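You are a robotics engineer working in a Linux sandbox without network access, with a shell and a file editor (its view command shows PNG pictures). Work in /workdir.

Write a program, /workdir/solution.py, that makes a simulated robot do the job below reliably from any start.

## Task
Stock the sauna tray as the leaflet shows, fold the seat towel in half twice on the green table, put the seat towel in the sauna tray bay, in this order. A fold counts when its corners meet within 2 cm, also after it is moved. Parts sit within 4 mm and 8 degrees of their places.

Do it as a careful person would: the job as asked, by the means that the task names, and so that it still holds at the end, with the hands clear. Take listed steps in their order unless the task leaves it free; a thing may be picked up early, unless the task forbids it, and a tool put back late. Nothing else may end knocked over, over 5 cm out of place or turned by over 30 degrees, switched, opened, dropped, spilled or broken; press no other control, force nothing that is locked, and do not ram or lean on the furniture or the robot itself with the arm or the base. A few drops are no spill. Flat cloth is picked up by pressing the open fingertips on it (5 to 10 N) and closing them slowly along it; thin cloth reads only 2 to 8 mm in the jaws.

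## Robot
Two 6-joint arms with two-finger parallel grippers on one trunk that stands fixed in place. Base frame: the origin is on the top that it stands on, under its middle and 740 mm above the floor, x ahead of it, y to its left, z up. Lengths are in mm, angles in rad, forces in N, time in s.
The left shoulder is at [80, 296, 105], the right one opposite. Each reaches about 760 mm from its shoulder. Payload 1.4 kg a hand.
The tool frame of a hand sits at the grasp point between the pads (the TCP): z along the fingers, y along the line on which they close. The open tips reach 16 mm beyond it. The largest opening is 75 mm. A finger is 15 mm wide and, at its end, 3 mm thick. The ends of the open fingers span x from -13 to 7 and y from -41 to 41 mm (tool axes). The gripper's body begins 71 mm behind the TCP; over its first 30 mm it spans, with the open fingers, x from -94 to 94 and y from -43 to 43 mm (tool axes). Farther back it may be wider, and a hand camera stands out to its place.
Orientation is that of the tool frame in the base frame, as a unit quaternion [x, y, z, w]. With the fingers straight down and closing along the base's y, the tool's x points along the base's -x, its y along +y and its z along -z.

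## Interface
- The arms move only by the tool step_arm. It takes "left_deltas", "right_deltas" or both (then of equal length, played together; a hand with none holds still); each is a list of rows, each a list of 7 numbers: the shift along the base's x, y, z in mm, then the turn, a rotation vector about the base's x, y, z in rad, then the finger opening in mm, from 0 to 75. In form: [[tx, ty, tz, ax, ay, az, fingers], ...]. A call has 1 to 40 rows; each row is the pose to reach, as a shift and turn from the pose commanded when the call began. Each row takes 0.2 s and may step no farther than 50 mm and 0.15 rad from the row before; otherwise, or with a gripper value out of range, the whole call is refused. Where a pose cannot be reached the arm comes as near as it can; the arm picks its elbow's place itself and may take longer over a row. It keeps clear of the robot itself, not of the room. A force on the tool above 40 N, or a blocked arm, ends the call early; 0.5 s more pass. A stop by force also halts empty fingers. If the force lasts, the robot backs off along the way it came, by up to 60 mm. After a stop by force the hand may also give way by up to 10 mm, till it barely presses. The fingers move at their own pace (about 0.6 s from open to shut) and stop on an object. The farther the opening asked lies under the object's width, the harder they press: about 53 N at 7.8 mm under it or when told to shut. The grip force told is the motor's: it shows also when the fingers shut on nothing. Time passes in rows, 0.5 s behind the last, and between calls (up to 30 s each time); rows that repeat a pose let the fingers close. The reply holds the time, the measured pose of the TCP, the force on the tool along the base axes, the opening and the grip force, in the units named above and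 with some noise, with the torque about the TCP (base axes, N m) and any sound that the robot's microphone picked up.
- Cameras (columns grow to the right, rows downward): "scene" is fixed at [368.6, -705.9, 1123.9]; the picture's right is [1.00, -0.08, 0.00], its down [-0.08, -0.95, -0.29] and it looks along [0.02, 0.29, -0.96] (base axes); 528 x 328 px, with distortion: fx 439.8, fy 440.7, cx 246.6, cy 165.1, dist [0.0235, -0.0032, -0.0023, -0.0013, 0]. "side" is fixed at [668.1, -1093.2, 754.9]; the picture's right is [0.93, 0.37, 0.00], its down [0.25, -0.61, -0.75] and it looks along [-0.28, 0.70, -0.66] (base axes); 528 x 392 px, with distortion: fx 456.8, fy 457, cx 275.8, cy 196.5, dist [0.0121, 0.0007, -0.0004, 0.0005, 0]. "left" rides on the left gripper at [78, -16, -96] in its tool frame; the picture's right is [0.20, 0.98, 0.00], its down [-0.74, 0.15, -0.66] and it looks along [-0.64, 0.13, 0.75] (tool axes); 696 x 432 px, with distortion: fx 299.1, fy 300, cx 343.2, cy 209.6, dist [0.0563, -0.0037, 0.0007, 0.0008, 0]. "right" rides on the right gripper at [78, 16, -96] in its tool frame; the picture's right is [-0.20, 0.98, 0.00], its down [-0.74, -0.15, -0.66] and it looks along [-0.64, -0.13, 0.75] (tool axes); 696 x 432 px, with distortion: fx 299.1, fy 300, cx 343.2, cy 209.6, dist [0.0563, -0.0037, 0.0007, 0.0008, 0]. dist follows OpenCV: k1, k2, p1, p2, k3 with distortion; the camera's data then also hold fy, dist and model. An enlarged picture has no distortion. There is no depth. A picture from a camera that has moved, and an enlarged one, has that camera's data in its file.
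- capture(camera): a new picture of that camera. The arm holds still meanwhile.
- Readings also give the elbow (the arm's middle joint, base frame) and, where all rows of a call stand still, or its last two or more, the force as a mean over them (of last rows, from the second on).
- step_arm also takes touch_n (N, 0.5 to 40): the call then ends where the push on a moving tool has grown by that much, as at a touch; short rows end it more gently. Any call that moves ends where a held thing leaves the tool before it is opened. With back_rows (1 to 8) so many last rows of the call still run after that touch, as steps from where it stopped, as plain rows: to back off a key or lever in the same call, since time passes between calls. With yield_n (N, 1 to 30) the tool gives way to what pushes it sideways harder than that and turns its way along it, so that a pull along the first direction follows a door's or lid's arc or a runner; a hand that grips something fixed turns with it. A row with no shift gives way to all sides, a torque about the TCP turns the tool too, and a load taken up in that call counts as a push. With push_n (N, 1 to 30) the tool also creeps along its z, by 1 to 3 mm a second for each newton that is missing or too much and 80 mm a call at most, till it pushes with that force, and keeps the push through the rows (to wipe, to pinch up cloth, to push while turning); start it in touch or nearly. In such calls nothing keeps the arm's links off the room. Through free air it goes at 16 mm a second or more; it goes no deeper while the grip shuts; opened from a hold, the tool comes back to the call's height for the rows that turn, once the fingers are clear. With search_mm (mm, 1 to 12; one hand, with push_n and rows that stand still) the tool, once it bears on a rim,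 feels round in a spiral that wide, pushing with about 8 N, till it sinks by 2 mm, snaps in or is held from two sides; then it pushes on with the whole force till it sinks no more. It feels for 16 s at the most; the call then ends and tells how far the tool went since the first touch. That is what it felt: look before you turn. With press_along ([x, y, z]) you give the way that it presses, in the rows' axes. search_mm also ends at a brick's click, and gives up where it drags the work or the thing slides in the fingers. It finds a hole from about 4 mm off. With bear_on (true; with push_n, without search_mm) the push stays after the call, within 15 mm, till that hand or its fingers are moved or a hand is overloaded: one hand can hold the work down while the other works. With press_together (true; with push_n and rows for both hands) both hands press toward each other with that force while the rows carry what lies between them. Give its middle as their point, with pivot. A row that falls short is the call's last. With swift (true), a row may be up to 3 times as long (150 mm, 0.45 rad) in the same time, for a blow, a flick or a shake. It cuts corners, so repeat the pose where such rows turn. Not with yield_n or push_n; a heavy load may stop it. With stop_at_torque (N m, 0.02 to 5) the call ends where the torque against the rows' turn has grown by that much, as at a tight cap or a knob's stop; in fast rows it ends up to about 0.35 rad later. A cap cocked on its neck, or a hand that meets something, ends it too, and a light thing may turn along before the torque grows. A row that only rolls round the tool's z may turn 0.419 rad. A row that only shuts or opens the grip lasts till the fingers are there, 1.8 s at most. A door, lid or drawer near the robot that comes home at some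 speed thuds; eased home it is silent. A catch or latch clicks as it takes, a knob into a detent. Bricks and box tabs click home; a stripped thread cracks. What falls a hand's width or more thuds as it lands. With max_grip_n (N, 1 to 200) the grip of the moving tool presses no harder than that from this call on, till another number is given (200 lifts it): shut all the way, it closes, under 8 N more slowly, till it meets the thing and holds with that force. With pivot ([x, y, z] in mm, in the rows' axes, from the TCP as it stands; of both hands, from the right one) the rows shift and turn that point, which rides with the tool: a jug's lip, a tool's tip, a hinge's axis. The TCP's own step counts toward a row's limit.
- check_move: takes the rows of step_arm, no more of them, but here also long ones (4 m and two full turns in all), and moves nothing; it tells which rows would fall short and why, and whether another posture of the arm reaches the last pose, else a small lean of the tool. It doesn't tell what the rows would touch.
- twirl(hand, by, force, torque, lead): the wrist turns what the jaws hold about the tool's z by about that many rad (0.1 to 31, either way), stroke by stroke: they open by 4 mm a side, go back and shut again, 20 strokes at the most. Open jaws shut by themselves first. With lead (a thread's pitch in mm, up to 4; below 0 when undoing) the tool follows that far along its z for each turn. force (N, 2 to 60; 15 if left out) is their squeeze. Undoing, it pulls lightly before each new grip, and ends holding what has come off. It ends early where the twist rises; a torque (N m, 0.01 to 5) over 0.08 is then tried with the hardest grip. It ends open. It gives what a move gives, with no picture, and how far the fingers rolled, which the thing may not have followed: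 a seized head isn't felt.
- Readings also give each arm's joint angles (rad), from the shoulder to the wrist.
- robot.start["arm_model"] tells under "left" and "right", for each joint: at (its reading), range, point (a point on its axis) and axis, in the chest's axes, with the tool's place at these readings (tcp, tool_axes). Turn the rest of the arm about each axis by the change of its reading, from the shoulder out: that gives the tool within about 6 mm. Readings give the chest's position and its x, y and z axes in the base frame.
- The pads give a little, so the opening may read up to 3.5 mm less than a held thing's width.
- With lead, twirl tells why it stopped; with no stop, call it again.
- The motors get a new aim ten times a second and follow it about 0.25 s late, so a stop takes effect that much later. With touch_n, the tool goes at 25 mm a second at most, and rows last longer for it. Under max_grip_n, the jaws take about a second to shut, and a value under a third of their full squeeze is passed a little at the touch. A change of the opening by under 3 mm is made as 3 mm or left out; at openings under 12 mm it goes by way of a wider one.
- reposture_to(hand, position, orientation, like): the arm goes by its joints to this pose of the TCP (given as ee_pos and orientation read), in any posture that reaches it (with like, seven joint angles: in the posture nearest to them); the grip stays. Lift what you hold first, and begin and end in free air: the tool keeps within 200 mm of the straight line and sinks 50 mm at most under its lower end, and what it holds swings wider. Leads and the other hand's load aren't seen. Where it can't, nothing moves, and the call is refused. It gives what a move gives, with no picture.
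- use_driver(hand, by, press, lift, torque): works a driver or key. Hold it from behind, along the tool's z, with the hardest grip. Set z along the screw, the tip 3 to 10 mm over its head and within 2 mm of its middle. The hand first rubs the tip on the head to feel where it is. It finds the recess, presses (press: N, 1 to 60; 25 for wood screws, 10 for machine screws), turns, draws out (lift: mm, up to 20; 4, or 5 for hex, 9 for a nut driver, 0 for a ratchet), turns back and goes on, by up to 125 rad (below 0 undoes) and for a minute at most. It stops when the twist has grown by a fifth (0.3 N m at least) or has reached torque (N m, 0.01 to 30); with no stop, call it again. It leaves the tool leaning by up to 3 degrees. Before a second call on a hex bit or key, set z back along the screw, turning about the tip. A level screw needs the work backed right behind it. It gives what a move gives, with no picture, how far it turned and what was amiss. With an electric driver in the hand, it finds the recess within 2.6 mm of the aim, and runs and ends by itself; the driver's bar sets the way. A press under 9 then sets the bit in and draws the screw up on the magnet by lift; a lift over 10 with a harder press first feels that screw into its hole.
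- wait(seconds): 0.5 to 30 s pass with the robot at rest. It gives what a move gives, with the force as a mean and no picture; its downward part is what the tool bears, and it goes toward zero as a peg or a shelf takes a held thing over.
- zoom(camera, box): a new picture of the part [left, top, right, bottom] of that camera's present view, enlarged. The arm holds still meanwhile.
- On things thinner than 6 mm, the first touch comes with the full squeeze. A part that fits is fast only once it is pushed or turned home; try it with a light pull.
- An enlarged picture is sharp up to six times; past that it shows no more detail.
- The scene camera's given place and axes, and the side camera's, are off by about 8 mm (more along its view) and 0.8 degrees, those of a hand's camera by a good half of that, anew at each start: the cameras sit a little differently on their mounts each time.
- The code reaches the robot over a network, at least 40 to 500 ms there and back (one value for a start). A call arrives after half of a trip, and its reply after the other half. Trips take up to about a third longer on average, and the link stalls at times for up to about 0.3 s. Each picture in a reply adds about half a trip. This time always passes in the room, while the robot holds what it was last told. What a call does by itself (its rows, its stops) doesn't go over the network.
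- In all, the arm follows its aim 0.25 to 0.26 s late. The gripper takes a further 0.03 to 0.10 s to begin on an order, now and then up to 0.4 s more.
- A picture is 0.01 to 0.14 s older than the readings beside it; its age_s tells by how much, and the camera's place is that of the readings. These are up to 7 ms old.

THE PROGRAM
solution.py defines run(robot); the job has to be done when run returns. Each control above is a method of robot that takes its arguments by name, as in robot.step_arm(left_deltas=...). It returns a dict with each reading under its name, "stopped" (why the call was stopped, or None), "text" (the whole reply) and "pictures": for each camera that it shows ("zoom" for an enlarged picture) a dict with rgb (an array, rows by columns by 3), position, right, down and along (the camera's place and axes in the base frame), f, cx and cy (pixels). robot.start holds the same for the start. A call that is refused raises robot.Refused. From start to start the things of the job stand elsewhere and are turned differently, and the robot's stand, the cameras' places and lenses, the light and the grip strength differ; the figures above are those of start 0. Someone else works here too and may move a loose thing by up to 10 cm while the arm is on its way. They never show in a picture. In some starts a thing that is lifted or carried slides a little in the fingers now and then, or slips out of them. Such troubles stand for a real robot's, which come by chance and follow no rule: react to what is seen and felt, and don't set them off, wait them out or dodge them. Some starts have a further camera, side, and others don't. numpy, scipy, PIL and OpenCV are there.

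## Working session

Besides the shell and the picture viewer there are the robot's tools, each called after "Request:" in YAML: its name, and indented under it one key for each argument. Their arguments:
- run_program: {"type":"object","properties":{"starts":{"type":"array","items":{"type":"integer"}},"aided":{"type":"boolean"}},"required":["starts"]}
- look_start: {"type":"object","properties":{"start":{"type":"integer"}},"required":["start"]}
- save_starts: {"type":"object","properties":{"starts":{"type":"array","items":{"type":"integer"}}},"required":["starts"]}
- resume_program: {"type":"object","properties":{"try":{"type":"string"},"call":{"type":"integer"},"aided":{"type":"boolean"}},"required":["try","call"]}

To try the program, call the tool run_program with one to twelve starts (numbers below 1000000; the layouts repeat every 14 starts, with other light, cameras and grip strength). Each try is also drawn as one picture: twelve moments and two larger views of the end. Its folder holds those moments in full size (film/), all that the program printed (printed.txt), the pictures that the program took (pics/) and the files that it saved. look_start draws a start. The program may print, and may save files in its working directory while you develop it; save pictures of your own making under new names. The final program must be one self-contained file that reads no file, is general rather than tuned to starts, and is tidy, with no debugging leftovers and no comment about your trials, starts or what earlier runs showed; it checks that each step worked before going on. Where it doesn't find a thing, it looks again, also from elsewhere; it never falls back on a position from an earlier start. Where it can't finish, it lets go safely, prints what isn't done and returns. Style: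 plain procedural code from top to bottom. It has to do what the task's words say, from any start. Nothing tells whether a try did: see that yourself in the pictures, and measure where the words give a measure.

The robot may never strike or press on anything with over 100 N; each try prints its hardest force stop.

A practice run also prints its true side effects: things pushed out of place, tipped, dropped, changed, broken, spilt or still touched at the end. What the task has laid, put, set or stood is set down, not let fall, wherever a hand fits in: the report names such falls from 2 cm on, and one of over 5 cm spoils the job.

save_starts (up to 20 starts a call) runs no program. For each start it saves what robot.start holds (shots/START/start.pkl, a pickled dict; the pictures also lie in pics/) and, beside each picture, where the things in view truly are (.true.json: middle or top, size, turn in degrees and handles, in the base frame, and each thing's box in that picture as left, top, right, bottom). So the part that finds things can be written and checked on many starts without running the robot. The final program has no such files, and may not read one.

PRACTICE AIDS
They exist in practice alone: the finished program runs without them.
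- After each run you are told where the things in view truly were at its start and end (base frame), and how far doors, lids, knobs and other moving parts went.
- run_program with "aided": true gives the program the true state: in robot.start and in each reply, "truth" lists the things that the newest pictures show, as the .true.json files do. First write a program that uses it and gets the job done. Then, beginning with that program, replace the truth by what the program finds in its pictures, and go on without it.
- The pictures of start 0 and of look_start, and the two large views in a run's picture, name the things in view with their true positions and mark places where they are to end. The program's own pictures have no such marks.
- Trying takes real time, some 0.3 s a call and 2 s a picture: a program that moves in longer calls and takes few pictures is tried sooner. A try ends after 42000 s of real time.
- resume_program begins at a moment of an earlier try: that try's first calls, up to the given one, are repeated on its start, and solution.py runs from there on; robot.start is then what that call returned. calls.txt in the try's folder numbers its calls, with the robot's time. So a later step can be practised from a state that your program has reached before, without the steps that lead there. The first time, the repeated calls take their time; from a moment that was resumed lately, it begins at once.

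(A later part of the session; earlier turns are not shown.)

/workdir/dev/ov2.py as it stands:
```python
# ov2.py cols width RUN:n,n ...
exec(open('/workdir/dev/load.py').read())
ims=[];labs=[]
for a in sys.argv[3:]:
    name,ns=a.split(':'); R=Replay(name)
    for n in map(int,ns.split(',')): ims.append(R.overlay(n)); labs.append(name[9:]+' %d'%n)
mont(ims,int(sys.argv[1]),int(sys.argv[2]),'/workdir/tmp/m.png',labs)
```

Request:
run_program:
  starts: [180,181,185,186,187,189,191]
  aided: true

```text
start 180: the program ran to its end; ended at 491 s after 596 calls; force stops 0; side effects: none; picture: runs/084_start180/film.png
truly, at the start (base frame, mm): tar shampoo bottle middle [381.0, -262.0, 57.0], turned -43.0 degrees; lotion bottle middle [256.0, -347.0, 52.0], turned -31.0 degrees; birch scent bottle middle [262.0, -477.0, 49.0], turned -61.0 degrees; sauna honey bottle middle [157.0, -282.0, 40.0], turned -98.0 degrees; tar soap bar middle [334.0, -365.0, 35.0], turned -176.0 degrees; sauna sand timer middle [437.0, -307.0, 9.0], turned -49.0 degrees; nail brush middle [402.0, -199.0, 43.0], turned -82.0 degrees; pumice stone middle [128.0, -384.0, 38.0], turned 112.0 degrees; seat towel middle [240.0, -164.0, 21.0], its own corners [[210.0, -152.0, 3.0], [114.0, -163.0, 6.0], [216.0, -281.0, 4.0], [318.0, -46.0, 3.0]], 28% lying open; green table top [375.0, -191.0, 0.0], turned -45.0 degrees; sauna tray bay top [541.0, -463.0, 5.0], turned -45.0 degrees; sauna tray middle [502.0, -502.0, 15.0], turned -45.0 degrees; leaflet middle [726.0, -233.0, 133.0], turned -46.0 degrees
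truly, at the end (base frame, mm): tar shampoo bottle middle [381.0, -262.0, 57.0], turned -43.0 degrees; lotion bottle middle [256.0, -347.0, 52.0], turned -31.0 degrees; birch scent bottle middle [262.0, -477.0, 49.0], turned -61.0 degrees; sauna honey bottle middle [157.0, -282.0, 40.0], turned -98.0 degrees; tar soap bar middle [334.0, -365.0, 35.0], turned -176.0 degrees; sauna sand timer middle [437.0, -307.0, 9.0], turned -49.0 degrees; nail brush middle [402.0, -199.0, 43.0], turned -82.0 degrees; pumice stone middle [128.0, -384.0, 38.0], turned 112.0 degrees; seat towel middle [240.0, -164.0, 21.0], its own corners [[210.0, -152.0, 3.0], [114.0, -163.0, 6.0], [216.0, -281.0, 4.0], [318.0, -46.0, 3.0]], 28% lying open; green table top [375.0, -191.0, 0.0], turned -45.0 degrees; sauna tray bay top [541.0, -463.0, 5.0], turned -45.0 degrees
Trying again: the pumice stone is no longer where it was.
Trying again: the pumice stone is not to be seen.
Trying again: the pumice stone is no longer where it was.
Trying again: the pumice stone is no longer where it was.
Trying again: the pumice stone is no longer where it was.
Stopped because the pumice stone is no longer where it was. Not done: the pumice stone is not stocked; the nail brush is not stocked; the soap is not stocked; the sand timer is not stocked; the tar bottle is not stocked; the birch bottle is not stocked; the honey bottle is not stocked; the lotion bottle is not stocked; the towel is not folded twice; the towel is not laid in the bay.
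596 t491 END cpu 236 rss 879 0

start 181: the program ran to its end; ended at 1093 s after 520 calls; force stops 0; side effects: none; picture: runs/084_start181/film.png
truly, at the start (base frame, mm): tar shampoo bottle middle [446.0, -171.0, 57.0], turned -172.0 degrees; lotion bottle middle [266.0, -372.0, 52.0], turned -109.0 degrees; birch scent bottle middle [258.0, -497.0, 49.0], turned 87.0 degrees; sauna honey bottle middle [221.0, -420.0, 40.0], turned -56.0 degrees; tar soap bar middle [302.0, -447.0, 35.0], turned -28.0 degrees; sauna sand timer middle [441.0, -292.0, 9.0], turned -46.0 degrees; nail brush middle [399.0, -223.0, 43.0], turned -173.0 degrees; pumice stone middle [377.0, -371.0, 38.0], turned -64.0 degrees; seat towel middle [232.0, -166.0, 21.0], its own corners [[199.0, -159.0, 3.0], [106.0, -171.0, 4.0], [215.0, -284.0, 6.0], [327.0, -31.0, 3.0]], 29% lying open; green table top [375.0, -191.0, 0.0], turned -45.0 degrees; sauna tray bay top [541.0, -463.0, 5.0], turned -45.0 degrees; sauna tray middle [502.0, -502.0, 15.0], turned -45.0 degrees
truly, at the end (base frame, mm): tar shampoo bottle middle [466.0, -675.0, 63.0], turned 128.0 degrees; lotion bottle middle [330.0, -539.0, 58.0], turned -137.0 degrees; birch scent bottle middle [421.0, -631.0, 55.0], turned 102.0 degrees; sauna honey bottle middle [377.0, -586.0, 46.0], turned -132.0 degrees; tar soap bar middle [505.0, -628.0, 41.0], turned -46.0 degrees; sauna sand timer middle [459.0, -581.0, 71.0], turned -45.0 degrees; nail brush middle [418.0, -540.0, 49.0], turned -45.0 degrees; pumice stone middle [374.0, -496.0, 44.0], turned -45.0 degrees; seat towel middle [530.0, -463.0, 18.0], its own corners [[544.0, -588.0, 20.0], [544.0, -590.0, 14.0], [534.0, -584.0,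 9.0], [532.0, -581.0, 30.0]], 26% lying open; green table top [375.0, -191.0, 0.0], turned -45.0 degrees; sauna tray bay top [541.0, -463.0, 5.0], turned -45.0 degrees
Trying again: the birch bottle is no longer where it was.
The tray is stocked, and the folded towel lies in its bay.
520 t1091 END cpu 86 rss 442 8

start 185: the program ran to its end; ended at 922 s after 536 calls; force stops 0; side effects: none; picture: runs/084_start185/film.png
truly, at the start (base frame, mm): tar shampoo bottle middle [389.0, -237.0, 57.0], turned 175.0 degrees; lotion bottle middle [214.0, -383.0, 52.0], turned 178.0 degrees; birch scent bottle middle [288.0, -411.0, 49.0], turned -101.0 degrees; sauna honey bottle middle [158.0, -332.0, 40.0], turned 169.0 degrees; tar soap bar middle [381.0, -367.0, 35.0], turned 99.0 degrees; sauna sand timer middle [453.0, -283.0, 9.0], turned -45.0 degrees; nail brush middle [314.0, -304.0, 43.0], turned -63.0 degrees; pumice stone middle [256.0, -505.0, 38.0], turned 50.0 degrees; seat towel middle [253.0, -141.0, 22.0], its own corners [[225.0, -122.0, 3.0], [132.0, -112.0, 5.0], [191.0, -238.0, 6.0], [366.0, -44.0, 3.0]], 27% lying open; green table top [375.0, -191.0, 0.0], turned -45.0 degrees; sauna tray bay top [541.0, -463.0, 5.0], turned -45.0 degrees; sauna tray middle [502.0, -502.0, 15.0], turned -45.0 degrees
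truly, at the end (base frame, mm): tar shampoo bottle middle [466.0, -675.0, 63.0], turned 129.0 degrees; lotion bottle middle [331.0, -538.0, 58.0], turned 165.0 degrees; birch scent bottle middle [421.0, -631.0, 55.0], turned 5.0 degrees; sauna honey bottle middle [376.0, -584.0, 46.0], turned 20.0 degrees; tar soap bar middle [506.0, -629.0, 41.0], turned 135.0 degrees; sauna sand timer middle [458.0, -582.0, 71.0], turned -45.0 degrees; nail brush middle [417.0, -541.0, 49.0], turned -46.0 degrees; pumice stone middle [372.0, -496.0, 44.0], turned 135.0 degrees; seat towel middle [531.0, -452.0, 18.0], its own corners [[527.0, -578.0, 20.0], [537.0, -582.0, 14.0], [530.0, -574.0, 9.0], [518.0, -570.0, 26.0]], 27% lying open; green table top [375.0, -191.0, 0.0], turned -45.0 degrees; sauna tray bay top [541.0, -463.0, 5.0], turned -45.0 degrees
The tray is stocked, and the folded towel lies in its bay.
536 t922 END cpu 102 rss 430 8

start 186: the program ran to its end; ended at 936 s after 606 calls; force stops 0; side effects: none; picture: runs/084_start186/film.png
truly, at the start (base frame, mm): tar shampoo bottle middle [276.0, -354.0, 57.0], turned 41.0 degrees; lotion bottle middle [181.0, -398.0, 52.0], turned 44.0 degrees; birch scent bottle middle [251.0, -510.0, 49.0], turned -149.0 degrees; sauna honey bottle middle [205.0, -336.0, 40.0], turned -26.0 degrees; tar soap bar middle [345.0, -394.0, 35.0], turned 67.0 degrees; sauna sand timer middle [434.0, -319.0, 9.0], turned -55.0 degrees; nail brush middle [361.0, -245.0, 43.0], turned -32.0 degrees; pumice stone middle [414.0, -196.0, 38.0], turned -63.0 degrees; seat towel middle [245.0, -123.0, 20.0], its own corners [[211.0, -122.0, 3.0], [119.0, -150.0, 8.0], [253.0, -246.0, 3.0], [328.0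, 33.0, 3.0]], 31% lying open; green table top [375.0, -191.0, 0.0], turned -45.0 degrees; sauna tray bay top [541.0, -463.0, 5.0], turned -45.0 degrees; sauna tray middle [502.0, -502.0, 15.0], turned -45.0 degrees; leaflet middle [789.0, -281.0, 133.0], turned -49.0 degrees
truly, at the end (base frame, mm): tar shampoo bottle middle [466.0, -676.0, 63.0], turned 43.0 degrees; lotion bottle middle [331.0, -539.0, 58.0], turned 58.0 degrees; birch scent bottle middle [423.0, -629.0, 55.0], turned 138.0 degrees; sauna honey bottle middle [378.0, -584.0, 46.0], turned 141.0 degrees; tar soap bar middle [506.0, -627.0, 41.0], turned 135.0 degrees; sauna sand timer middle [460.0, -581.0, 71.0], turned -45.0 degrees; nail brush middle [419.0, -541.0, 49.0], turned -45.0 degrees; pumice stone middle [374.0, -496.0, 44.0], turned 135.0 degrees; seat towel middle [418.0, -122.0, 12.0], its own corners [[468.0, -235.0, 14.0], [488.0, -228.0, 6.0], [477.0, -228.0, 3.0], [456.0, -233.0, 24.0]], 28% lying open; green table top [375.0, -191.0, 0.0], turned -45.0 degrees; sauna tray bay top [541.0, -463.0, 5.0], turned -45.0 degrees
Trying again: the pumice stone is no longer where it was.
Trying again: the sand timer is no longer where it was.
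Trying again: the sand timer is no longer where it was.
Trying again: the sand timer is no longer where it was.
Trying again: the sand timer is no longer where it was.
Trying again: the tray is not to be seen.
Trying again: the tray is not to be seen.
Trying again: the tray is not to be seen.
Stopped because the tray is not to be seen. Not done: the towel is not laid in the bay.
606 t932 END cpu 124 rss 513 8

start 187: the program ran to its end; ended at 2202 s after 1148 calls; force stops 0; side effects: none; picture: runs/084_start187/film.png
truly, at the start (base frame, mm): tar shampoo bottle middle [388.0, -264.0, 57.0], turned -25.0 degrees; lotion bottle middle [365.0, -385.0, 52.0], turned -46.0 degrees; birch scent bottle middle [437.0, -216.0, 49.0], turned 81.0 degrees; sauna honey bottle middle [242.0, -450.0, 40.0], turned 152.0 degrees; tar soap bar middle [311.0, -420.0, 35.0], turned -40.0 degrees; sauna sand timer middle [450.0, -310.0, 9.0], turned -46.0 degrees; nail brush middle [344.0, -304.0, 43.0], turned 30.0 degrees; pumice stone middle [219.0, -338.0, 38.0], turned 52.0 degrees; seat towel middle [266.0, -129.0, 20.0], its own corners [[229.0, -116.0, 3.0], [138.0, -130.0, 7.0], [237.0, -246.0, 4.0], [341.0, -3.0, 3.0]], 28% lying open; green table top [375.0, -191.0, 0.0], turned -45.0 degrees; sauna tray bay top [541.0, -463.0, 5.0], turned -45.0 degrees; sauna tray middle [502.0, -502.0, 15.0], turned -45.0 degrees
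truly, at the end (base frame, mm): tar shampoo bottle middle [465.0, -675.0, 63.0], turned -53.0 degrees; lotion bottle middle [331.0, -538.0, 58.0], turned -76.0 degrees; birch scent bottle middle [421.0, -629.0, 55.0], turned -174.0 degrees; sauna honey bottle middle [377.0, -586.0, 46.0], turned -164.0 degrees; tar soap bar middle [505.0, -627.0, 41.0], turned -45.0 degrees; sauna sand timer middle [459.0, -581.0, 71.0], turned -45.0 degrees; nail brush middle [418.0, -542.0, 49.0], turned -46.0 degrees; pumice stone middle [372.0, -496.0, 44.0], turned -45.0 degrees; seat towel middle [426.0, -43.0, 16.0], its own corners [[374.0, 70.0, 3.0], [330.0, 40.0, 3.0], [504.0, -246.0, 3.0], [460.0, -81.0, 18.0]], 32% lying open; green table top [375.0, -191.0, 0.0], turned -45.0 degrees; sauna tray bay top [541.0, -463.0, 5.0], turned -45.0 degrees; leaflet middle [696.0, -217.0, 133.0], turned -48.0 degrees; sauna tray middle [502.0, -502.0, 15.0], turned -45.0 degrees
Trying again: the left arm fell short of its goal.
Trying again: the towel is not to be seen.
Trying again: the towel would not lie flat.
Trying again: the towel is not to be seen.
Trying again: the towel slipped out of the fingers.
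Trying again: the fold is not even.
SystemError: call cap
1148 t2202 END cpu 109 rss 442 8

start 189: the program ran to its end; ended at 2251 s after 1106 calls; force stops 1, the hardest at 54 N; side effects: none; picture: runs/084_start189/film.png
truly, at the start (base frame, mm): tar shampoo bottle middle [359.0, -279.0, 57.0], turned 29.0 degrees; lotion bottle middle [349.0, -385.0, 52.0], turned -66.0 degrees; birch scent bottle middle [234.0, -344.0, 49.0], turned -147.0 degrees; sauna honey bottle middle [148.0, -348.0, 40.0], turned -157.0 degrees; tar soap bar middle [287.0, -465.0, 35.0], turned 36.0 degrees; sauna sand timer middle [446.0, -292.0, 9.0], turned -32.0 degrees; nail brush middle [223.0, -458.0, 43.0], turned 60.0 degrees; pumice stone middle [261.0, -387.0, 38.0], turned 59.0 degrees; seat towel middle [279.0, -169.0, 21.0], its own corners [[249.0, -160.0, 3.0], [154.0, -158.0, 5.0], [246.0, -286.0, 5.0], [402.0, -49.0, 3.0]], 30% lying open; green table top [375.0, -191.0, 0.0], turned -45.0 degrees; sauna tray bay top [541.0, -463.0, 5.0], turned -45.0 degrees; sauna tray middle [502.0, -502.0, 15.0], turned -45.0 degrees
truly, at the end (base frame, mm): tar shampoo bottle middle [465.0, -675.0, 63.0], turned -1.0 degrees; lotion bottle middle [330.0, -537.0, 58.0], turned -94.0 degrees; birch scent bottle middle [422.0, -628.0, 55.0], turned 108.0 degrees; sauna honey bottle middle [377.0, -584.0, 46.0], turned 113.0 degrees; tar soap bar middle [506.0, -627.0, 41.0], turned -45.0 degrees; sauna sand timer middle [458.0, -582.0, 71.0], turned -45.0 degrees; nail brush middle [418.0, -541.0, 49.0], turned -44.0 degrees; pumice stone middle [373.0, -497.0, 44.0], turned 136.0 degrees; seat towel middle [356.0, -78.0, 18.0], its own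 corners [[422.0, -33.0, 41.0], [404.0, -178.0, 9.0], [319.0, -88.0, 3.0], [245.0, -49.0, 16.0]], 26% lying open; green table top [375.0, -191.0, 0.0], turned -45.0 degrees; sauna tray bay top [541.0, -463.0, 5.0], turned -45.0 degrees
Trying again: the towel slipped out of the fingers.
Trying again: the fold is not even.
Trying again: the towel is no longer where it was.
Trying again: the left arm fell short of its goal.
Trying again: the towel would not lie flat.
Trying again: the towel is not to be seen.
SystemError: call cap
1106 t2251 END cpu 107 rss 438 8

start 191: the program ran to its end; ended at 2137 s after 1154 calls; force stops 1, the hardest at 41 N; side effects: none; picture: runs/084_start191/film.png
truly, at the start (base frame, mm): tar shampoo bottle middle [397.0, -239.0, 57.0], turned 113.0 degrees; lotion bottle middle [373.0, -379.0, 52.0], turned -59.0 degrees; birch scent bottle middle [272.0, -360.0, 49.0], turned -129.0 degrees; sauna honey bottle middle [160.0, -397.0, 40.0], turned -115.0 degrees; tar soap bar middle [319.0, -405.0, 35.0], turned -28.0 degrees; sauna sand timer middle [459.0, -298.0, 9.0], turned -41.0 degrees; nail brush middle [357.0, -283.0, 43.0], turned -65.0 degrees; pumice stone middle [205.0, -317.0, 38.0], turned 137.0 degrees; seat towel middle [283.0, -120.0, 21.0], its own corners [[249.0, -109.0, 3.0], [158.0, -122.0, 5.0], [261.0, -235.0, 5.0], [357.0, 1.0, 3.0]], 28% lying open; green table top [375.0, -191.0, 0.0], turned -45.0 degrees; sauna tray bay top [541.0, -463.0, 5.0], turned -45.0 degrees; sauna tray middle [502.0, -502.0, 15.0], turned -45.0 degrees; leaflet middle [726.0, -247.0, 133.0], turned -36.0 degrees
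truly, at the end (base frame, mm): tar shampoo bottle middle [468.0, -676.0, 63.0], turned -45.0 degrees; lotion bottle middle [332.0, -537.0, 58.0], turned -90.0 degrees; birch scent bottle middle [420.0, -629.0, 55.0], turned 5.0 degrees; sauna honey bottle middle [379.0, -585.0, 46.0], turned 95.0 degrees; tar soap bar middle [504.0, -629.0, 41.0], turned -45.0 degrees; sauna sand timer middle [459.0, -580.0, 71.0], turned -45.0 degrees; nail brush middle [418.0, -542.0, 49.0], turned -45.0 degrees; pumice stone middle [374.0, -496.0, 44.0], turned 134.0 degrees; seat towel middle [351.0, 3.0, 15.0], its own corners [[456.0, -32.0, 36.0], [297.0, -115.0, 13.0], [212.0, 192.0, 3.0], [403.0, -29.0, 2.0]], 34% lying open; green table top [375.0, -191.0, 0.0], turned -45.0 degrees; sauna tray bay top [541.0, -463.0, 5.0], turned -45.0 degrees; leaflet middle [739.0, -252.0, 133.0], turned -36.0 degrees
Trying again: the arm stopped in row 1 (right hand): the force on the tool passed its limit at 41 N (the readings are from after the stop).
Trying again: the tar bottle slipped in the fingers.
Trying again: the tar bottle is not to be seen.
Trying again: the tar bottle is not to be seen.
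Trying again: the towel slipped out of the fingers.
Trying again: the fold is not even.
Trying again: the towel is not to be seen.
SystemError: call cap
1154 t2137 END cpu 313 rss 896 8
```

```bash
cd /workdir; for s in 187 189 191; do echo == $s; grep -E "SAY|CRASH|END|STACK|SIDES|CHOSE|STRETCH|FIRST_FOLD|SECOND_FOLD|PREPARE_DESK|LAY_OUT" runs/084_start$s/log.txt | cut -c1-130; done
```

```text
== 187
260 t442 PREPARE_DESK
305 t535 CHOSE {'left': '341 1', 'right': '244 -245'}
343 t598 LAY_OUT
346 t610 STRETCH
352 t620 STRETCH 309
369 t660 CHOSE {'left': '357 105', 'right': '316 -83'}
413 t734 LAY_OUT
416 t745 STRETCH
423 t758 STRETCH 285
441 t803 CHOSE {'left': '273 13', 'right': '290 -203'}
480 t871 LAY_OUT
483 t883 STRETCH
486 t889 SAY Trying again: the left arm fell short of its goal.
486 t889 LAY_OUT
487 t890 STRETCH
493 t901 LAY_OUT
510 t944 CHOSE {'left': '181 -35', 'right': '397 -106'}
546 t1007 LAY_OUT
549 t1019 STRETCH
555 t1030 STRETCH 263
558 t1033 SAY Trying again: the towel is not to be seen.
558 t1033 LAY_OUT
560 t1040 STRETCH
563 t1046 STRETCH 261
571 t1066 LAY_OUT
586 t1108 CHOSE {'left': '457 8', 'right': '437 -205'}
628 t1180 LAY_OUT
631 t1191 STRETCH
643 t1213 STRETCH 417
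658 t1252 CHOSE {'left': '253 189', 'right': '408 -126'}
700 t1322 LAY_OUT
703 t1332 STRETCH
714 t1351 STRETCH 507
729 t1392 CHOSE {'left': '208 129', 'right': '369 -145'}
768 t1457 LAY_OUT
770 t1466 STRETCH
778 t1480 STRETCH 386
783 t1492 SAY Trying again: the towel would not lie flat.
794 t1520 CHOSE {'left': '257 190', 'right': '345 -91'}
830 t1583 LAY_OUT
833 t1594 STRETCH
838 t1603 STRETCH 304
841 t1606 SAY Trying again: the towel is not to be seen.
841 t1606 LAY_OUT
843 t1613 STRETCH
847 t1620 STRETCH 292
855 t1640 LAY_OUT
870 t1677 CHOSE {'left': '460 -13', 'right': '252 -207'}
912 t1746 LAY_OUT
915 t1757 STRETCH
920 t1766 STRETCH 313
933 t1791 FIRST_FOLD
977 t1869 SIDES 340 347 198 189
977 t1869 STACK fold1 top-bottom near 15 -4 10 far 9 3 1
977 t1869 SECOND_FOLD
1024 t1956 SIDES 170 172 202 192
1024 t1956 STACK fold2 1 3 3 | 11 9 6 | 3 -7 14 | -15 -6 24 max 30
1043 t1994 SAY Trying again: the towel slipped out of the fingers.
1043 t1994 LAY_OUT
1065 t2051 SAY Trying again: the fold is not even.
1074 t2070 CHOSE {'left': '318 19', 'right': '427 -171'}
1133 t2169 LAY_OUT
1136 t2181 STRETCH
1141 t2190 STRETCH 205
1148 t2202 CRASH SystemError: call cap < 2793, in _cap < 2374, in spread < 2521, in fold_towel < 2581, in finish_towel < 2591, in 
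1148 t2202 END cpu 109 rss 442 8
== 189
254 t447 PREPARE_DESK
299 t546 CHOSE {'left': '404 -52', 'right': '247 -288'}
335 t612 LAY_OUT
337 t622 STRETCH
342 t630 STRETCH 304
354 t654 FIRST_FOLD
394 t732 SIDES 339 338 198 190
394 t732 STACK fold1 top-bottom near 10 7 10 far 9 3 5
394 t732 SECOND_FOLD
434 t816 SIDES 162 178 204 184
434 t816 STACK fold2 3 -1 3 | 12 3 7 | -4 -1 15 | -11 -1 28 max 23
452 t854 SAY Trying again: the towel slipped out of the fingers.
452 t854 LAY_OUT
474 t914 SAY Trying again: the fold is not even.
483 t934 CHOSE {'left': '330 19', 'right': '420 -180'}
519 t1002 LAY_OUT
522 t1014 STRETCH
527 t1023 STRETCH 222
545 t1069 CHOSE {'left': '266 82', 'right': '262 -206'}
581 t1135 LAY_OUT
584 t1147 STRETCH
589 t1156 STRETCH 300
607 t1202 CHOSE {'left': '288 24', 'right': '290 -186'}
644 t1270 LAY_OUT
647 t1282 STRETCH
650 t1288 STRETCH 195
668 t1332 CHOSE {'left': '313 94', 'right': '308 -195'}
711 t1405 LAY_OUT
714 t1416 STRETCH
718 t1423 STRETCH 272
736 t1468 CHOSE {'left': '427 96', 'right': '302 -207'}
739 t1473 SAY Trying again: the towel is no longer where it was.
749 t1498 CHOSE {'left': '428 97', 'right': '302 -207'}
788 t1570 LAY_OUT
791 t1582 STRETCH
801 t1599 STRETCH 443
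802 t1600 SAY Trying again: the left arm fell short of its goal.
802 t1600 LAY_OUT
808 t1617 LAY_OUT
822 t1656 CHOSE {'left': '476 16', 'right': '175 -37'}
864 t1731 LAY_OUT
867 t1741 STRETCH
875 t1755 STRETCH 398
880 t1767 SAY Trying again: the towel would not lie flat.
890 t1795 CHOSE {'left': '414 141', 'right': '369 -174'}
929 t1870 LAY_OUT
932 t1881 STRETCH
940 t1896 STRETCH 393
955 t1936 CHOSE {'left': '231 140', 'right': '441 -176'}
993 t2004 LAY_OUT
995 t2014 STRETCH
1002 t2027 STRETCH 361
1017 t2068 CHOSE {'left': '257 206', 'right': '355 -84'}
1074 t2171 LAY_OUT
1077 t2183 STRETCH
1081 t2190 STRETCH 273
1084 t2194 SAY Trying again: the towel is not to be seen.
1084 t2194 LAY_OUT
1086 t2201 STRETCH
1090 t2208 STRETCH 287
1098 t2229 LAY_OUT
1106 t2251 CRASH SystemError: call cap < 2793, in _cap < 2374, in spread < 2521, in fold_towel < 2581, in finish_towel < 2591, in 
1106 t2251 END cpu 107 rss 438 8
== 191
153 t267 SAY Trying again: the arm stopped in row 1 (right hand): the force on the tool passed its limit at 41 N (the readings are
251 t475 SAY Trying again: the tar bottle slipped in the fingers.
413 t646 SAY Trying again: the tar bottle is not to be seen.
530 t779 SAY Trying again: the tar bottle is not to be seen.
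690 t1132 PREPARE_DESK
736 t1236 CHOSE {'left': '360 -2', 'right': '272 -231'}
776 t1308 LAY_OUT
779 t1321 STRETCH
786 t1336 STRETCH 314
798 t1361 FIRST_FOLD
840 t1445 SIDES 339 343 201 184
840 t1445 STACK fold1 top-bottom near 18 1 15 far 0 0 0
840 t1445 SECOND_FOLD
885 t1541 SIDES 166 176 209 172
885 t1541 STACK fold2 8 6 3 | -4 -2 3 | 1 -4 14 | -6 -0 28 max 15
924 t1618 SAY Trying again: the towel slipped out of the fingers.
924 t1618 LAY_OUT
946 t1681 SAY Trying again: the fold is not even.
955 t1702 CHOSE {'left': '508 -28', 'right': '268 -88'}
997 t1781 LAY_OUT
1000 t1794 STRETCH
1005 t1804 STRETCH 240
1008 t1808 SAY Trying again: the towel is not to be seen.
1008 t1808 LAY_OUT
1010 t1815 STRETCH
1013 t1821 STRETCH 243
1020 t1837 LAY_OUT
1037 t1884 CHOSE {'left': '306 38', 'right': '351 -173'}
1079 t1961 LAY_OUT
1082 t1974 STRETCH
1087 t1984 STRETCH 256
1105 t2031 CHOSE {'left': '226 35', 'right': '306 -275'}
1138 t2097 LAY_OUT
1141 t2109 STRETCH
1149 t2124 STRETCH 370
1154 t2137 CRASH SystemError: call cap < 2793, in _cap < 2374, in spread < 2521, in fold_towel < 2581, in finish_towel < 2588, in 
1154 t2137 END cpu 313 rss 896 8
```

```bash
cd /workdir && for s in 187:1024:1046 189:434:454 191:885:926; do IFS=: read a b c <<< "$s"; echo == $a; awk -v b=$b -v c=$c '$1>=b && $1<=c' runs/084_start$a/log.txt | grep -E "TOOK|GRIP|CLOSER|corner|SAY|gap [0-9.]+ (5|4|3)[0-9]" | cut -c1-170; done; for a in 181 185; do echo == $a; grep -E "TOOK|GRIP|STACK" runs/084_start$a/log.txt | tail -7| cut -c1-170; done;  grep -E "STACK|SIDES" runs/084_start186/log.txt
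```

```text
== 187
1024 t1956  corner 354 32 square 80 runs [ 90 214] true#3 err -100.3 225.6 -4.0
1024 t1956  corner 309 -166 square 89 runs [210 192] true#3 err -145.2 28.5 -4.0
1024 t1956  corner 518 -10 square 86 runs [ 80 206] true#1 err 34.1 178.9 14.0
1024 t1956  corner 478 -198 BLUNT 43 runs [190  12] true#0 err 6.6 3.3 6.0
1032 t1968 CLOSER
1032 t1968  corner 487 -195 BLUNT 88 runs [12 12] true#1 err 3.1 -5.5 14.0
1038 t1979   step r 3 d 0.5 2.8 2.0 at 454 -159 35 F 0 -1 6 gap 8.7 52.7 {'max_grip_n': 200} 
1039 t1979 TOOK right [0 1 2 3] -34 -4 7 | -33 -1 19 | -21 -2 23 | -23 3 -20 gap 8.7
1040 t1981   step r 6 d -3.1 -12.3 31.9 at 445 -173 60 F -1 0 -0 gap 8.7 53.0  
1041 t1986   step r 20 d 60.7 -28.2 73.5 at 506 -198 136 F -3 -0 -1 gap 7.8 51.0  
1042 t1991   step r 20 d 42.3 -130.7 16.2 at 556 -332 152 F -3 -0 -2 gap 7.6 50.8  
1043 t1994   step r 11 d -14.7 -138.4 -55.3 at 536 -470 98 F -3 1 -1 gap 7.6 50.7  
1043 t1994 SAY Trying again: the towel slipped out of the fingers.
1044 t1998   step r 20 d -63.4 73.8 121.3 at 470 -396 216 F 3 -0 2 gap 7.3 49.0  
1045 t2003   step r 20 d -188.3 213.6 143.5 at 277 -184 356 F 0 -1 -2 gap 7.3 49.0  
1046 t2005   step r 7 d -71.7 80.2 61.4 at 211 -105 421 F -0 0 -2 gap 7.3 49.3  
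== 189
434 t816  corner 370 -1 square 92 runs [186 210] true#3 err -93.0 224.6 -8.0
434 t816  corner 313 -197 square 88 runs [216 184] true#3 err -150.5 28.6 -8.0
434 t816  corner 525 -46 square 92 runs [144 180] true#1 err 39.4 183.9 13.0
434 t816  corner 488 -227 BLUNT 97 runs [192  12] true#1 err 1.7 3.4 13.0
441 t827 CLOSER
441 t827  corner 485 -228 BLUNT 69 runs [90 12] true#1 err -1.1 2.4 13.0
447 t839   step r 3 d -0.2 2.8 1.9 at 447 -200 17 F -0 -2 6 gap 9.2 52.4 {'max_grip_n': 200} 
448 t839 TOOK right [0 1 2 3] -29 -8 8 | -38 -25 15 | -20 -24 15 | -26 -6 -2 gap 9.2
449 t841   step r 5 d -0.8 -12.2 29.3 at 442 -214 40 F 0 0 0 gap 8.6 49.7  
450 t846   step r 20 d 59.3 -18.7 86.9 at 501 -231 128 F -2 -1 -1 gap 7.3 42.1  
451 t850   step r 20 d 36.9 -66.9 15.4 at 535 -299 142 F 1 0 0 gap 7.3 41.4  
452 t854   step r 15 d 0.8 -156.3 -55.2 at 540 -456 88 F 2 -1 0 gap 7.1 41.1  
452 t854 SAY Trying again: the towel slipped out of the fingers.
453 t859   step r 20 d -64.8 70.9 125.9 at 474 -385 212 F 3 -1 0 gap 7.1 41.6  
454 t864   step r 20 d -181.2 204.5 143.1 at 290 -181 354 F 0 -0 -2 gap 6.9 40.1  
== 191
885 t1541  corner 384 21 square 72 runs [ 98 220] true#3 err -72.6 247.4 -8.0
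885 t1541  corner 311 -174 square 85 runs [220 186] true#3 err -146.5 52.2 -8.0
885 t1541  corner 531 -57 BLUNT 82 runs [200  12] true#1 err 59.0 169.1 17.0
885 t1541  corner 480 -221 BLUNT 88 runs [ 12 206] true#1 err 7.7 5.2 17.0
892 t1553 CLOSER
892 t1553  corner 484 -224 BLUNT 79 runs [18 12] true#1 err 12.3 2.2 17.0
897 t1565   step r 3 d -0.1 2.7 1.9 at 445 -198 24 F -0 -2 6 gap 8.2 39.1 {'max_grip_n': 200} 
898 t1565 TOOK right [0 1 2 3] -27 -5 -11 | -27 -17 5 | -9 -7 12 | -24 -1 -18 gap 8.2
903 t1572 CLOSER
903 t1572  corner 485 -224 BLUNT 79 runs [92 12] true#1 err 6.0 0.5 17.0
908 t1584   step r 3 d -0.1 2.7 1.9 at 438 -199 24 F 0 -2 6 gap 7.9 49.7 {'max_grip_n': 200} 
909 t1584 TOOK right [0 1 2 3] -37 -6 -5 | -39 -25 13 | -24 -17 11 | -34 -2 -16 gap 7.9
914 t1591 CLOSER
914 t1591  corner 486 -223 BLUNT 71 runs [90 12] true#1 err 3.6 -0.1 17.0
919 t1603   step r 3 d -0.1 2.7 1.9 at 437 -184 23 F -1 -2 5 gap 8.6 49.8 {'max_grip_n': 200} 
920 t1603 TOOK right [0 1 2 3] -34 -17 -2 | -38 -27 9 | -28 -14 10 | -38 -5 -30 gap 8.6
921 t1606   step r 5 d -0.4 -12.9 33.0 at 434 -198 50 F -0 0 -1 gap 8.6 49.8  
922 t1610   step r 20 d 61.3 -32.0 79.1 at 495 -229 130 F -3 -0 -2 gap 7.9 47.0  
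923 t1615   step r 20 d 49.6 -93.2 9.6 at 542 -325 141 F 2 1 1 gap 7.6 47.0  
924 t1618   step r 10 d -6.3 -126.4 -53.1 at 540 -451 87 F 1 0 -0 gap 7.6 46.5  
924 t1618 SAY Trying again: the towel slipped out of the fingers.
925 t1623   step r 20 d -64.9 69.6 123.6 at 475 -381 208 F 2 0 0 gap 7.6 46.9  
926 t1628   step r 20 d -187.9 198.7 143.6 at 283 -182 350 F 1 -0 -2 gap 7.9 47.7  
== 181
468 t974 TOOK right [0 3] 15 5 -21 | 18 7 12 gap 6.4
474 t992 GRIP right [0 3] 15 3 -17 | 16 5 12 gap 6.2
487 t1020 STACK fold2 -3 -3 3 | 6 1 7 | 5 1 13 | -8 0 26 max 14
503 t1050 TOOK right [0 1 2 3] -47 -3 -17 | -36 -15 10 | -26 -6 21 | -34 -0 -30 gap 11.0
508 t1067 GRIP right [0 1 2 3] -46 -2 -15 | -32 -12 19 | -24 -7 26 | -35 4 -26 gap 10.1
511 t1072 STACK prepat -5 -1 9 | 7 0 14 | 6 3 20 | -8 -2 30 max 15
519 t1091 STACK bay -4 -2 9 | 7 1 14 | 5 2 20 | -8 -1 30 max 15
== 185
485 t828 TOOK right [0 3] 16 -0 -16 | 15 14 13 gap 7.0
491 t842 GRIP right [0 3] 19 -3 -19 | 17 12 10 gap 6.2
504 t865 STACK fold2 0 1 3 | 12 7 6 | -0 -3 14 | -12 -5 24 max 27
517 t886 TOOK right [0 1 2 3] -33 -7 -25 | -40 -18 12 | -26 -10 21 | -23 -6 -32 gap 11.8
522 t899 GRIP right [0 1 2 3] -29 -6 -24 | -32 -17 20 | -20 -11 28 | -21 -4 -29 gap 10.6
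525 t903 STACK prepat 1 3 9 | 11 2 14 | 1 -2 20 | -12 -3 27 max 24
535 t922 STACK bay 0 3 9 | 11 2 14 | 1 -2 20 | -11 -3 26 max 22
544 t849 SIDES 340 336 200 186
544 t849 STACK fold1 top-bottom near 12 2 8 far 13 3 2
587 t930 SIDES 162 183 211 182
587 t930 STACK fold2 3 5 3 | 13 9 6 | -2 -5 14 | -14 -8 24 max 32
593 t932 SIDES 162 183 211 181
593 t932 STACK fold2 3 5 3 | 13 9 6 | -2 -5 14 | -14 -8 24 max 32
598 t932 SIDES 162 183 212 183
598 t932 STACK fold2 3 5 3 | 13 9 6 | -2 -5 14 | -14 -8 24 max 32
603 t932 SIDES 163 182 211 182
603 t932 STACK fold2 3 5 3 | 13 9 6 | -2 -5 14 | -14 -8 24 max 32
```

```bash
cd /workdir && python dev/trk.py 084_start181 084_start185 084_start186 084_start187 084_start189 084_start191 | grep -v seen | cut -c1-110; for s in 185 186 187 189; do grep LOWER runs/084_start$s/log.txt | tr '\n' ' '; echo; done
```

```text
084_start181
446    0   0  3 |    9   4  7 | -320   6 16 | -332   0  5  tip -447 -524 310 gap 44.4 43.9
456    0   0  3 |    9   4  7 | -324  12 15 | -335   7  5  tip -447 -525 310 gap 4.4 43.9
461    0   0  3 |    9   4  7 | -324  13 13 | -335   6  5  tip -330  28 47 gap 4.4 75.0
468  -10  -5  3 |   -1  -1  7 | -299  17 39 | -291  19  7  tip -285  38  8 gap 4.4 6.4
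472  -10  -5  3 |   -1  -1  7 |  -76   5 87 |  -81   8 58  tip  -74  24 55 gap 4.4 6.2
474  -10  -5  3 |   -1  -1  7 |  -68   4 60 |  -73   6 31  tip  -65  22 28 gap 4.4 6.2
479   -7  -3  3 |    2   1  7 |  -50   7 61 |  -54   9 32  tip  -47  25 29 gap 44.2 6.2
486   -6  -4  3 |    3   0  7 |    2   1 13 |  -11  -0 26  tip -448 -528 310 gap 44.2 25.8
084_start185
459    0  -0  3 |   12   4  6 | -318   0 16 | -331  -0 10  tip -455 -549 329 gap 44.2 44.2
471    0  -0  3 |   12   4  6 | -321   6 15 | -335   8 10  tip -455 -549 329 gap 4.5 44.2
485   -7  -4  3 |    5  -1  7 | -301  10 35 | -307  18  4  tip -292  33  9 gap 4.5 7.0
489   -7  -4  3 |    6  -1  7 |  -75  -0 85 |  -91   8 60  tip  -79  24 55 gap 4.2 6.2
491   -6  -4  3 |    6  -1  7 |  -59  -2 59 |  -76   7 33  tip  -63  24 29 gap 4.2 6.2
496    7  -0  3 |   18   4  7 |  -43  -3 59 |  -60   5 34  tip  -47  22 29 gap 44.2 6.2
503   19   7  3 |   30  13  6 |   18   3 14 |    6   1 24  tip -455 -546 331 gap 44.2 26.6
084_start186
544   -0   0  3 |   13   3  5 | -319   2 15 | -331  -0  7  tip -432 -529 305 gap 44.5 44.5
554   -1  -1  3 |   11   2  5 | -322   7 15 | -334   6  7  tip -432 -529 305 gap 4.7 44.5
568   -9  -6  3 |    1  -4  5 | -303  11 35 | -307  21  4  tip -289  31  9 gap 4.7 6.6
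572   -9  -6  3 |    1  -4  5 |  -75   7 87 |  -93  16 58  tip  -78  30 55 gap 4.7 6.2
574   -9  -6  3 |    1  -4  5 |  -62  -7 62 |  -80   1 32  tip  -65  15 29 gap 4.7 6.2
579    6   0  3 |   17   4  5 |  -46  -6 61 |  -64   2 32  tip  -48  16 29 gap 43.7 6.2
586   27  12  3 |   38  16  6 |   22   2 14 |   10  -0 24  tip -433 -530 309 gap 43.7 26.1
084_start187
977    0   0  3 |    9   3  4 | -320  -4 13 | -335   0  3  tip -470 -535 312 gap 44.2 44.2
991   -1  -0  3 |    9   3  4 | -323   2 13 | -338   9  3  tip -470 -535 312 gap 5.0 44.2
1005  -10  -5  3 |    0  -3  5 | -303   6 34 | -296  17  5  tip -290  35  8 gap 5.0 6.7
1009  -10  -5  3 |    0  -3  5 |  -69  -2 84 |  -78   5 57  tip  -77  24 52 gap 4.8 6.2
1011  -10  -5  3 |    0  -3  5 |  -58  -9 64 |  -69  -3 37  tip  -67  16 31 gap 4.8 6.4
1016    6   0  3 |   16   3  5 |  -40  -9 60 |  -51  -3 34  tip  -49  15 29 gap 44.2 6.4
1023   21   9  3 |   31  15  6 |   22  -1 14 |    4   0 24  tip -468 -535 311 gap 44.2 26.3
084_start189
394    0  -0  3 |    9   3  8 | -321   7 16 | -331   0  6  tip -486 -544 330 gap 44.1 44.3
404   -1  -0  3 |    8   3  8 | -325  12 15 | -334   6  6  tip -486 -544 330 gap 4.4 44.3
415   -8  -4  3 |    0  -1  8 | -298  16 39 | -292  19  6  tip -290  35  7 gap 4.4 6.9
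419   -8  -4  3 |    0  -1  8 |  -82  11 84 |  -87  14 55  tip  -82  30 54 gap 4.2 6.3
421   -8  -4  3 |    1  -1  8 |  -62   8 59 |  -67  11 29  tip  -62  27 28 gap 4.2 6.3
426    6  -2  3 |   14   2  8 |  -48   5 59 |  -54   7 29  tip  -48  24 29 gap 43.7 6.3
433   21   7  3 |   30  11  7 |   14   7 15 |    7   7 28  tip -481 -545 333 gap 43.7 30.4
084_start191
840    0   0  3 |   12   5  3 | -314   0 18 | -333  -0  3  tip -502 -537 334 gap 43.9 43.6
850    0   0  3 |   12   5  3 | -318   6 16 | -335   8  3  tip -502 -537 334 gap 4.6 43.6
866   -7  -2  3 |    6   2  3 | -293   8 34 | -303  17  9  tip -286  43  7 gap 4.6 6.3
870   -7  -2  3 |    6   2  3 |  -69   3 82 |  -88  13 63  tip  -74  36 55 gap 4.6 5.9
872   -7  -2  3 |    6   2  3 |  -54  -3 56 |  -74   7 38  tip  -60  29 30 gap 4.6 5.9
877   -2  -2  3 |   10   5  3 |  -39  -4 55 |  -58   7 37  tip  -43  29 28 gap 43.9 5.9
884    2  -0  3 |   15   6  3 |    7  -3 14 |    1   1 28  tip -500 -536 332 gap 43.9 26.4
489 t839 LOWER 454 -250 494 t845 LOWER 454 -249 496 t847 LOWER 467 -250 
572 t903 LOWER 449 -234 577 t910 LOWER 450 -234 579 t912 LOWER 465 -233 
1009 t1928 LOWER 450 -195 1014 t1936 LOWER 451 -195 1016 t1938 LOWER 468 -194 
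419 t788 LOWER 459 -229 424 t794 LOWER 458 -229 426 t797 LOWER 473 -231 
```

```bash
cd /workdir && for r in $(grep -l "STACK fold2" runs/07[7-9]_*/log.txt runs/08[0-2]_*/log.txt | cut -d/ -f2); do python dev/trk.py $r 2>/dev/null | grep -v seen | (head -1; tail -4) | cut -c1-100; python dev/trk.py $r 2>/dev/null | grep -v seen | tail -4 | cut -c1-100; done
```

```text
077_start156
481   -7  -1  3 |    1   3  4 |  -42  10 84 |  -59   7 62  tip  -51  30 55 gap 4.3 6.5
483   -7  -1  3 |    1   3  4 |  -27   2 59 |  -44  -2 37  tip  -37  21 30 gap 4.3 6.5
486  -10  -4  3 |   -2   0  4 |  -34  -7 59 |  -51 -12 38  tip  -43  12 30 gap 44.5 6.4
494   -8  -4  3 |    1   0  5 |   16  -5 12 |    3 -11 20  tip -479 -504 320 gap 44.5 44.4
077_start159
448   -7  -3  3 |    0   3  4 | -301  17 39 | -297  26 17  tip -289  41  8 gap 4.3 6.7
452   -6  -3  3 |    1   3  4 |  -61  22 89 |  -60  28 67  tip  -52  37 53 gap 4.3 6.5
454   -5  -3  3 |    2   4  3 |  -52  18 67 |  -52  24 44  tip  -43  33 30 gap 4.3 6.5
464   -5  -2  3 |    3   4  3 |   28  10 12 |   20   7 25  tip -514 -491 311 gap 44.3 43.9
077_start165
910   -7  -3  3 |   -1  -0  8 |  -56   6 95 |  -63   9 63  tip  -54  28 55 gap 4.7 5.9
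912   -7  -3  3 |    0  -0  9 |  -47   1 71 |  -53   5 38  tip  -46  23 29 gap 4.7 5.9
915   -7  -3  3 |   -1  -0  9 |  -49   0 71 |  -55   4 38  tip  -47  21 29 gap 43.9 5.9
921   14   1  3 |   20   5  8 |   32  -9 15 |   13  -5 32  tip -399 -519 311 gap 43.9 44.3
077_start168
638   -9  -4  5 |    1  -7 12 | -297   8 43 | -308  27  3  tip -286  40 10 gap 4.6 6.0
642   -9  -4  5 |    2  -7 12 |  -46  -3 88 |  -75  13 56  tip  -55  29 53 gap 4.5 5.8
644   -8  -4  5 |    2  -7 11 |  -34  -6 67 |  -63   9 34  tip  -44  25 32 gap 4.5 5.8
655   -7  -4  3 |    4  -7  8 |    8 -18  7 |   -5 -11 27  tip -417 -515 313 gap 44.3 44.3
082_start166
497   -8  -4  3 |    1  -3  5 | -303  11 36 | -307  18  3  tip -291  36  9 gap 4.6 6.5
501   -8  -4  3 |    1  -3  5 |  -73  21 88 |  -90  25 58  tip  -77  45 55 gap 4.6 5.8
503   -8  -4  3 |    2  -2  5 |  -64  10 62 |  -81  15 32  tip  -68  34 28 gap 4.6 5.8
513   -7  -5  3 |    3  -3  6 |   -3   6 15 |  -16   3 26  tip -435 -577 320 gap 44.2 25.9
082_start167
437   -7  -3  3 |    1   0  4 | -300   9 37 | -307  17  4  tip -287  34  7 gap 4.5 7.3
441   -7  -3  3 |    1   0  4 |  -70  15 90 |  -85  21 59  tip  -71  38 55 gap 4.2 6.2
443   -7  -3  3 |    1   0  4 |  -58  12 65 |  -73  17 34  tip  -59  35 31 gap 4.2 6.2
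454   -5  -3  3 |    3   0  4 |    5   4 13 |   -8   6 25  tip -453 -535 312 gap 44.0 26.0
082_start171
538   -9  -5  3 |    0  -1  8 | -300  14 37 | -291  19  8  tip -291  35  7 gap 4.4 6.4
542   -9  -5  3 |    0  -1  8 |  -78  21 88 |  -81  27 60  tip  -76  43 56 gap 4.4 6.0
544   -8  -6  3 |   -1  -1  8 |  -65  16 61 |  -68  24 32  tip  -62  39 29 gap 4.4 6.0
556   -7  -6  3 |    2  -2  8 |    7   9 14 |  -10  10 26  tip -465 -554 331 gap 44.4 25.6
082_start172
802   -6  -4  3 |    7   2  5 | -298   8 25 | -310  17  3  tip -290  28  9 gap 4.6 7.2
806   -6  -4  3 |    7   2  5 |  -73  24 73 |  -90  29 56  tip  -74  44 54 gap 4.6 6.5
808   -6  -4  3 |    7   2  5 |  -55  10 48 |  -72  16 32  tip  -57  31 29 gap 4.6 6.5
819    3  -3  3 |   16   5  5 |    5  13 15 |   -4   6 25  tip -417 -545 307 gap 43.7 25.8
082_start175
584  -11  -5  3 |    1  -3  7 |  -75  22 86 |  -82  29 55  tip  -75  46 54 gap 4.3 6.5
586  -11  -7  3 |   -0  -4  7 |  -63  17 61 |  -70  24 30  tip  -63  40 29 gap 4.3 6.5
589  -13  -8  3 |   -1  -6  7 |  -64  15 61 |  -71  22 31  tip  -64  39 29 gap 44.3 6.5
597  -13  -8  3 |   -1  -6  6 |   -7   4 14 |  -12   3 29  tip -470 -558 328 gap 44.3 25.9
082_start177
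458   -6  -3  3 |    6   2  4 | -301   9 35 | -308  16  8  tip -291  38  6 gap 4.4 7.2
462   -6  -3  3 |    6   2  4 |  -73  23 88 |  -90  26 64  tip  -76  49 53 gap 4.2 6.5
464   -6  -3  3 |    6   2  4 |  -60  18 63 |  -76  22 40  tip  -63  45 30 gap 4.2 6.5
474   -5  -4  3 |    7   3  4 |    6  21 14 |   -6  18 23  tip -487 -535 335 gap 44.5 25.7
```

```bash
cd /workdir && python dev/ov2.py 3 560 084_start187:1032,1039 084_start185:517 084_start189:441,448 084_start181:503 084_start191:892,898,920 && python dev/t141.py 2>&1 | head -3; cat dev/t141.py
```

```text
Traceback (most recent call last):
  File "/workdir/dev/t141.py", line 12, in <module>
    mont(ims,3 if len(ims)>4 else 2,560 if len(ims)>4 else 696,'/workdir/tmp/m.png',labs)
# t141.py RUN:call...: pictures with the towel mask's contour, blind area and true corners
exec(open('/workdir/dev/load.py').read())
ims=[];labs=[];cache={}
for a in sys.argv[1:]:
    name,ns=a.split(':'); R=Replay(name)
    for n in map(int,ns.split(',')):
        job=R.job(n); v=R.view(n); im=np.ascontiguousarray(pic(R.reply(n))['rgb'][:,:,::-1]); m,b=towel_mask(job,v)
        for mm,c in ((b,(255,0,255)),(m,(0,255,255))): cv2.drawContours(im,cv2.findContours(np.uint8(mm),cv2.RETR_LIST,cv2.CHAIN_APPROX_NONE)[0],-1,c,1)
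        t=R.truth(n).get('seat towel')
        if t: dots(im,project(v,np.array(t['own_corners'])),r=3)
        ims.append(im); labs.append(name[4:]+' %d'%n)
mont(ims,3 if len(ims)>4 else 2,560 if len(ims)>4 else 696,'/workdir/tmp/m.png',labs)
```

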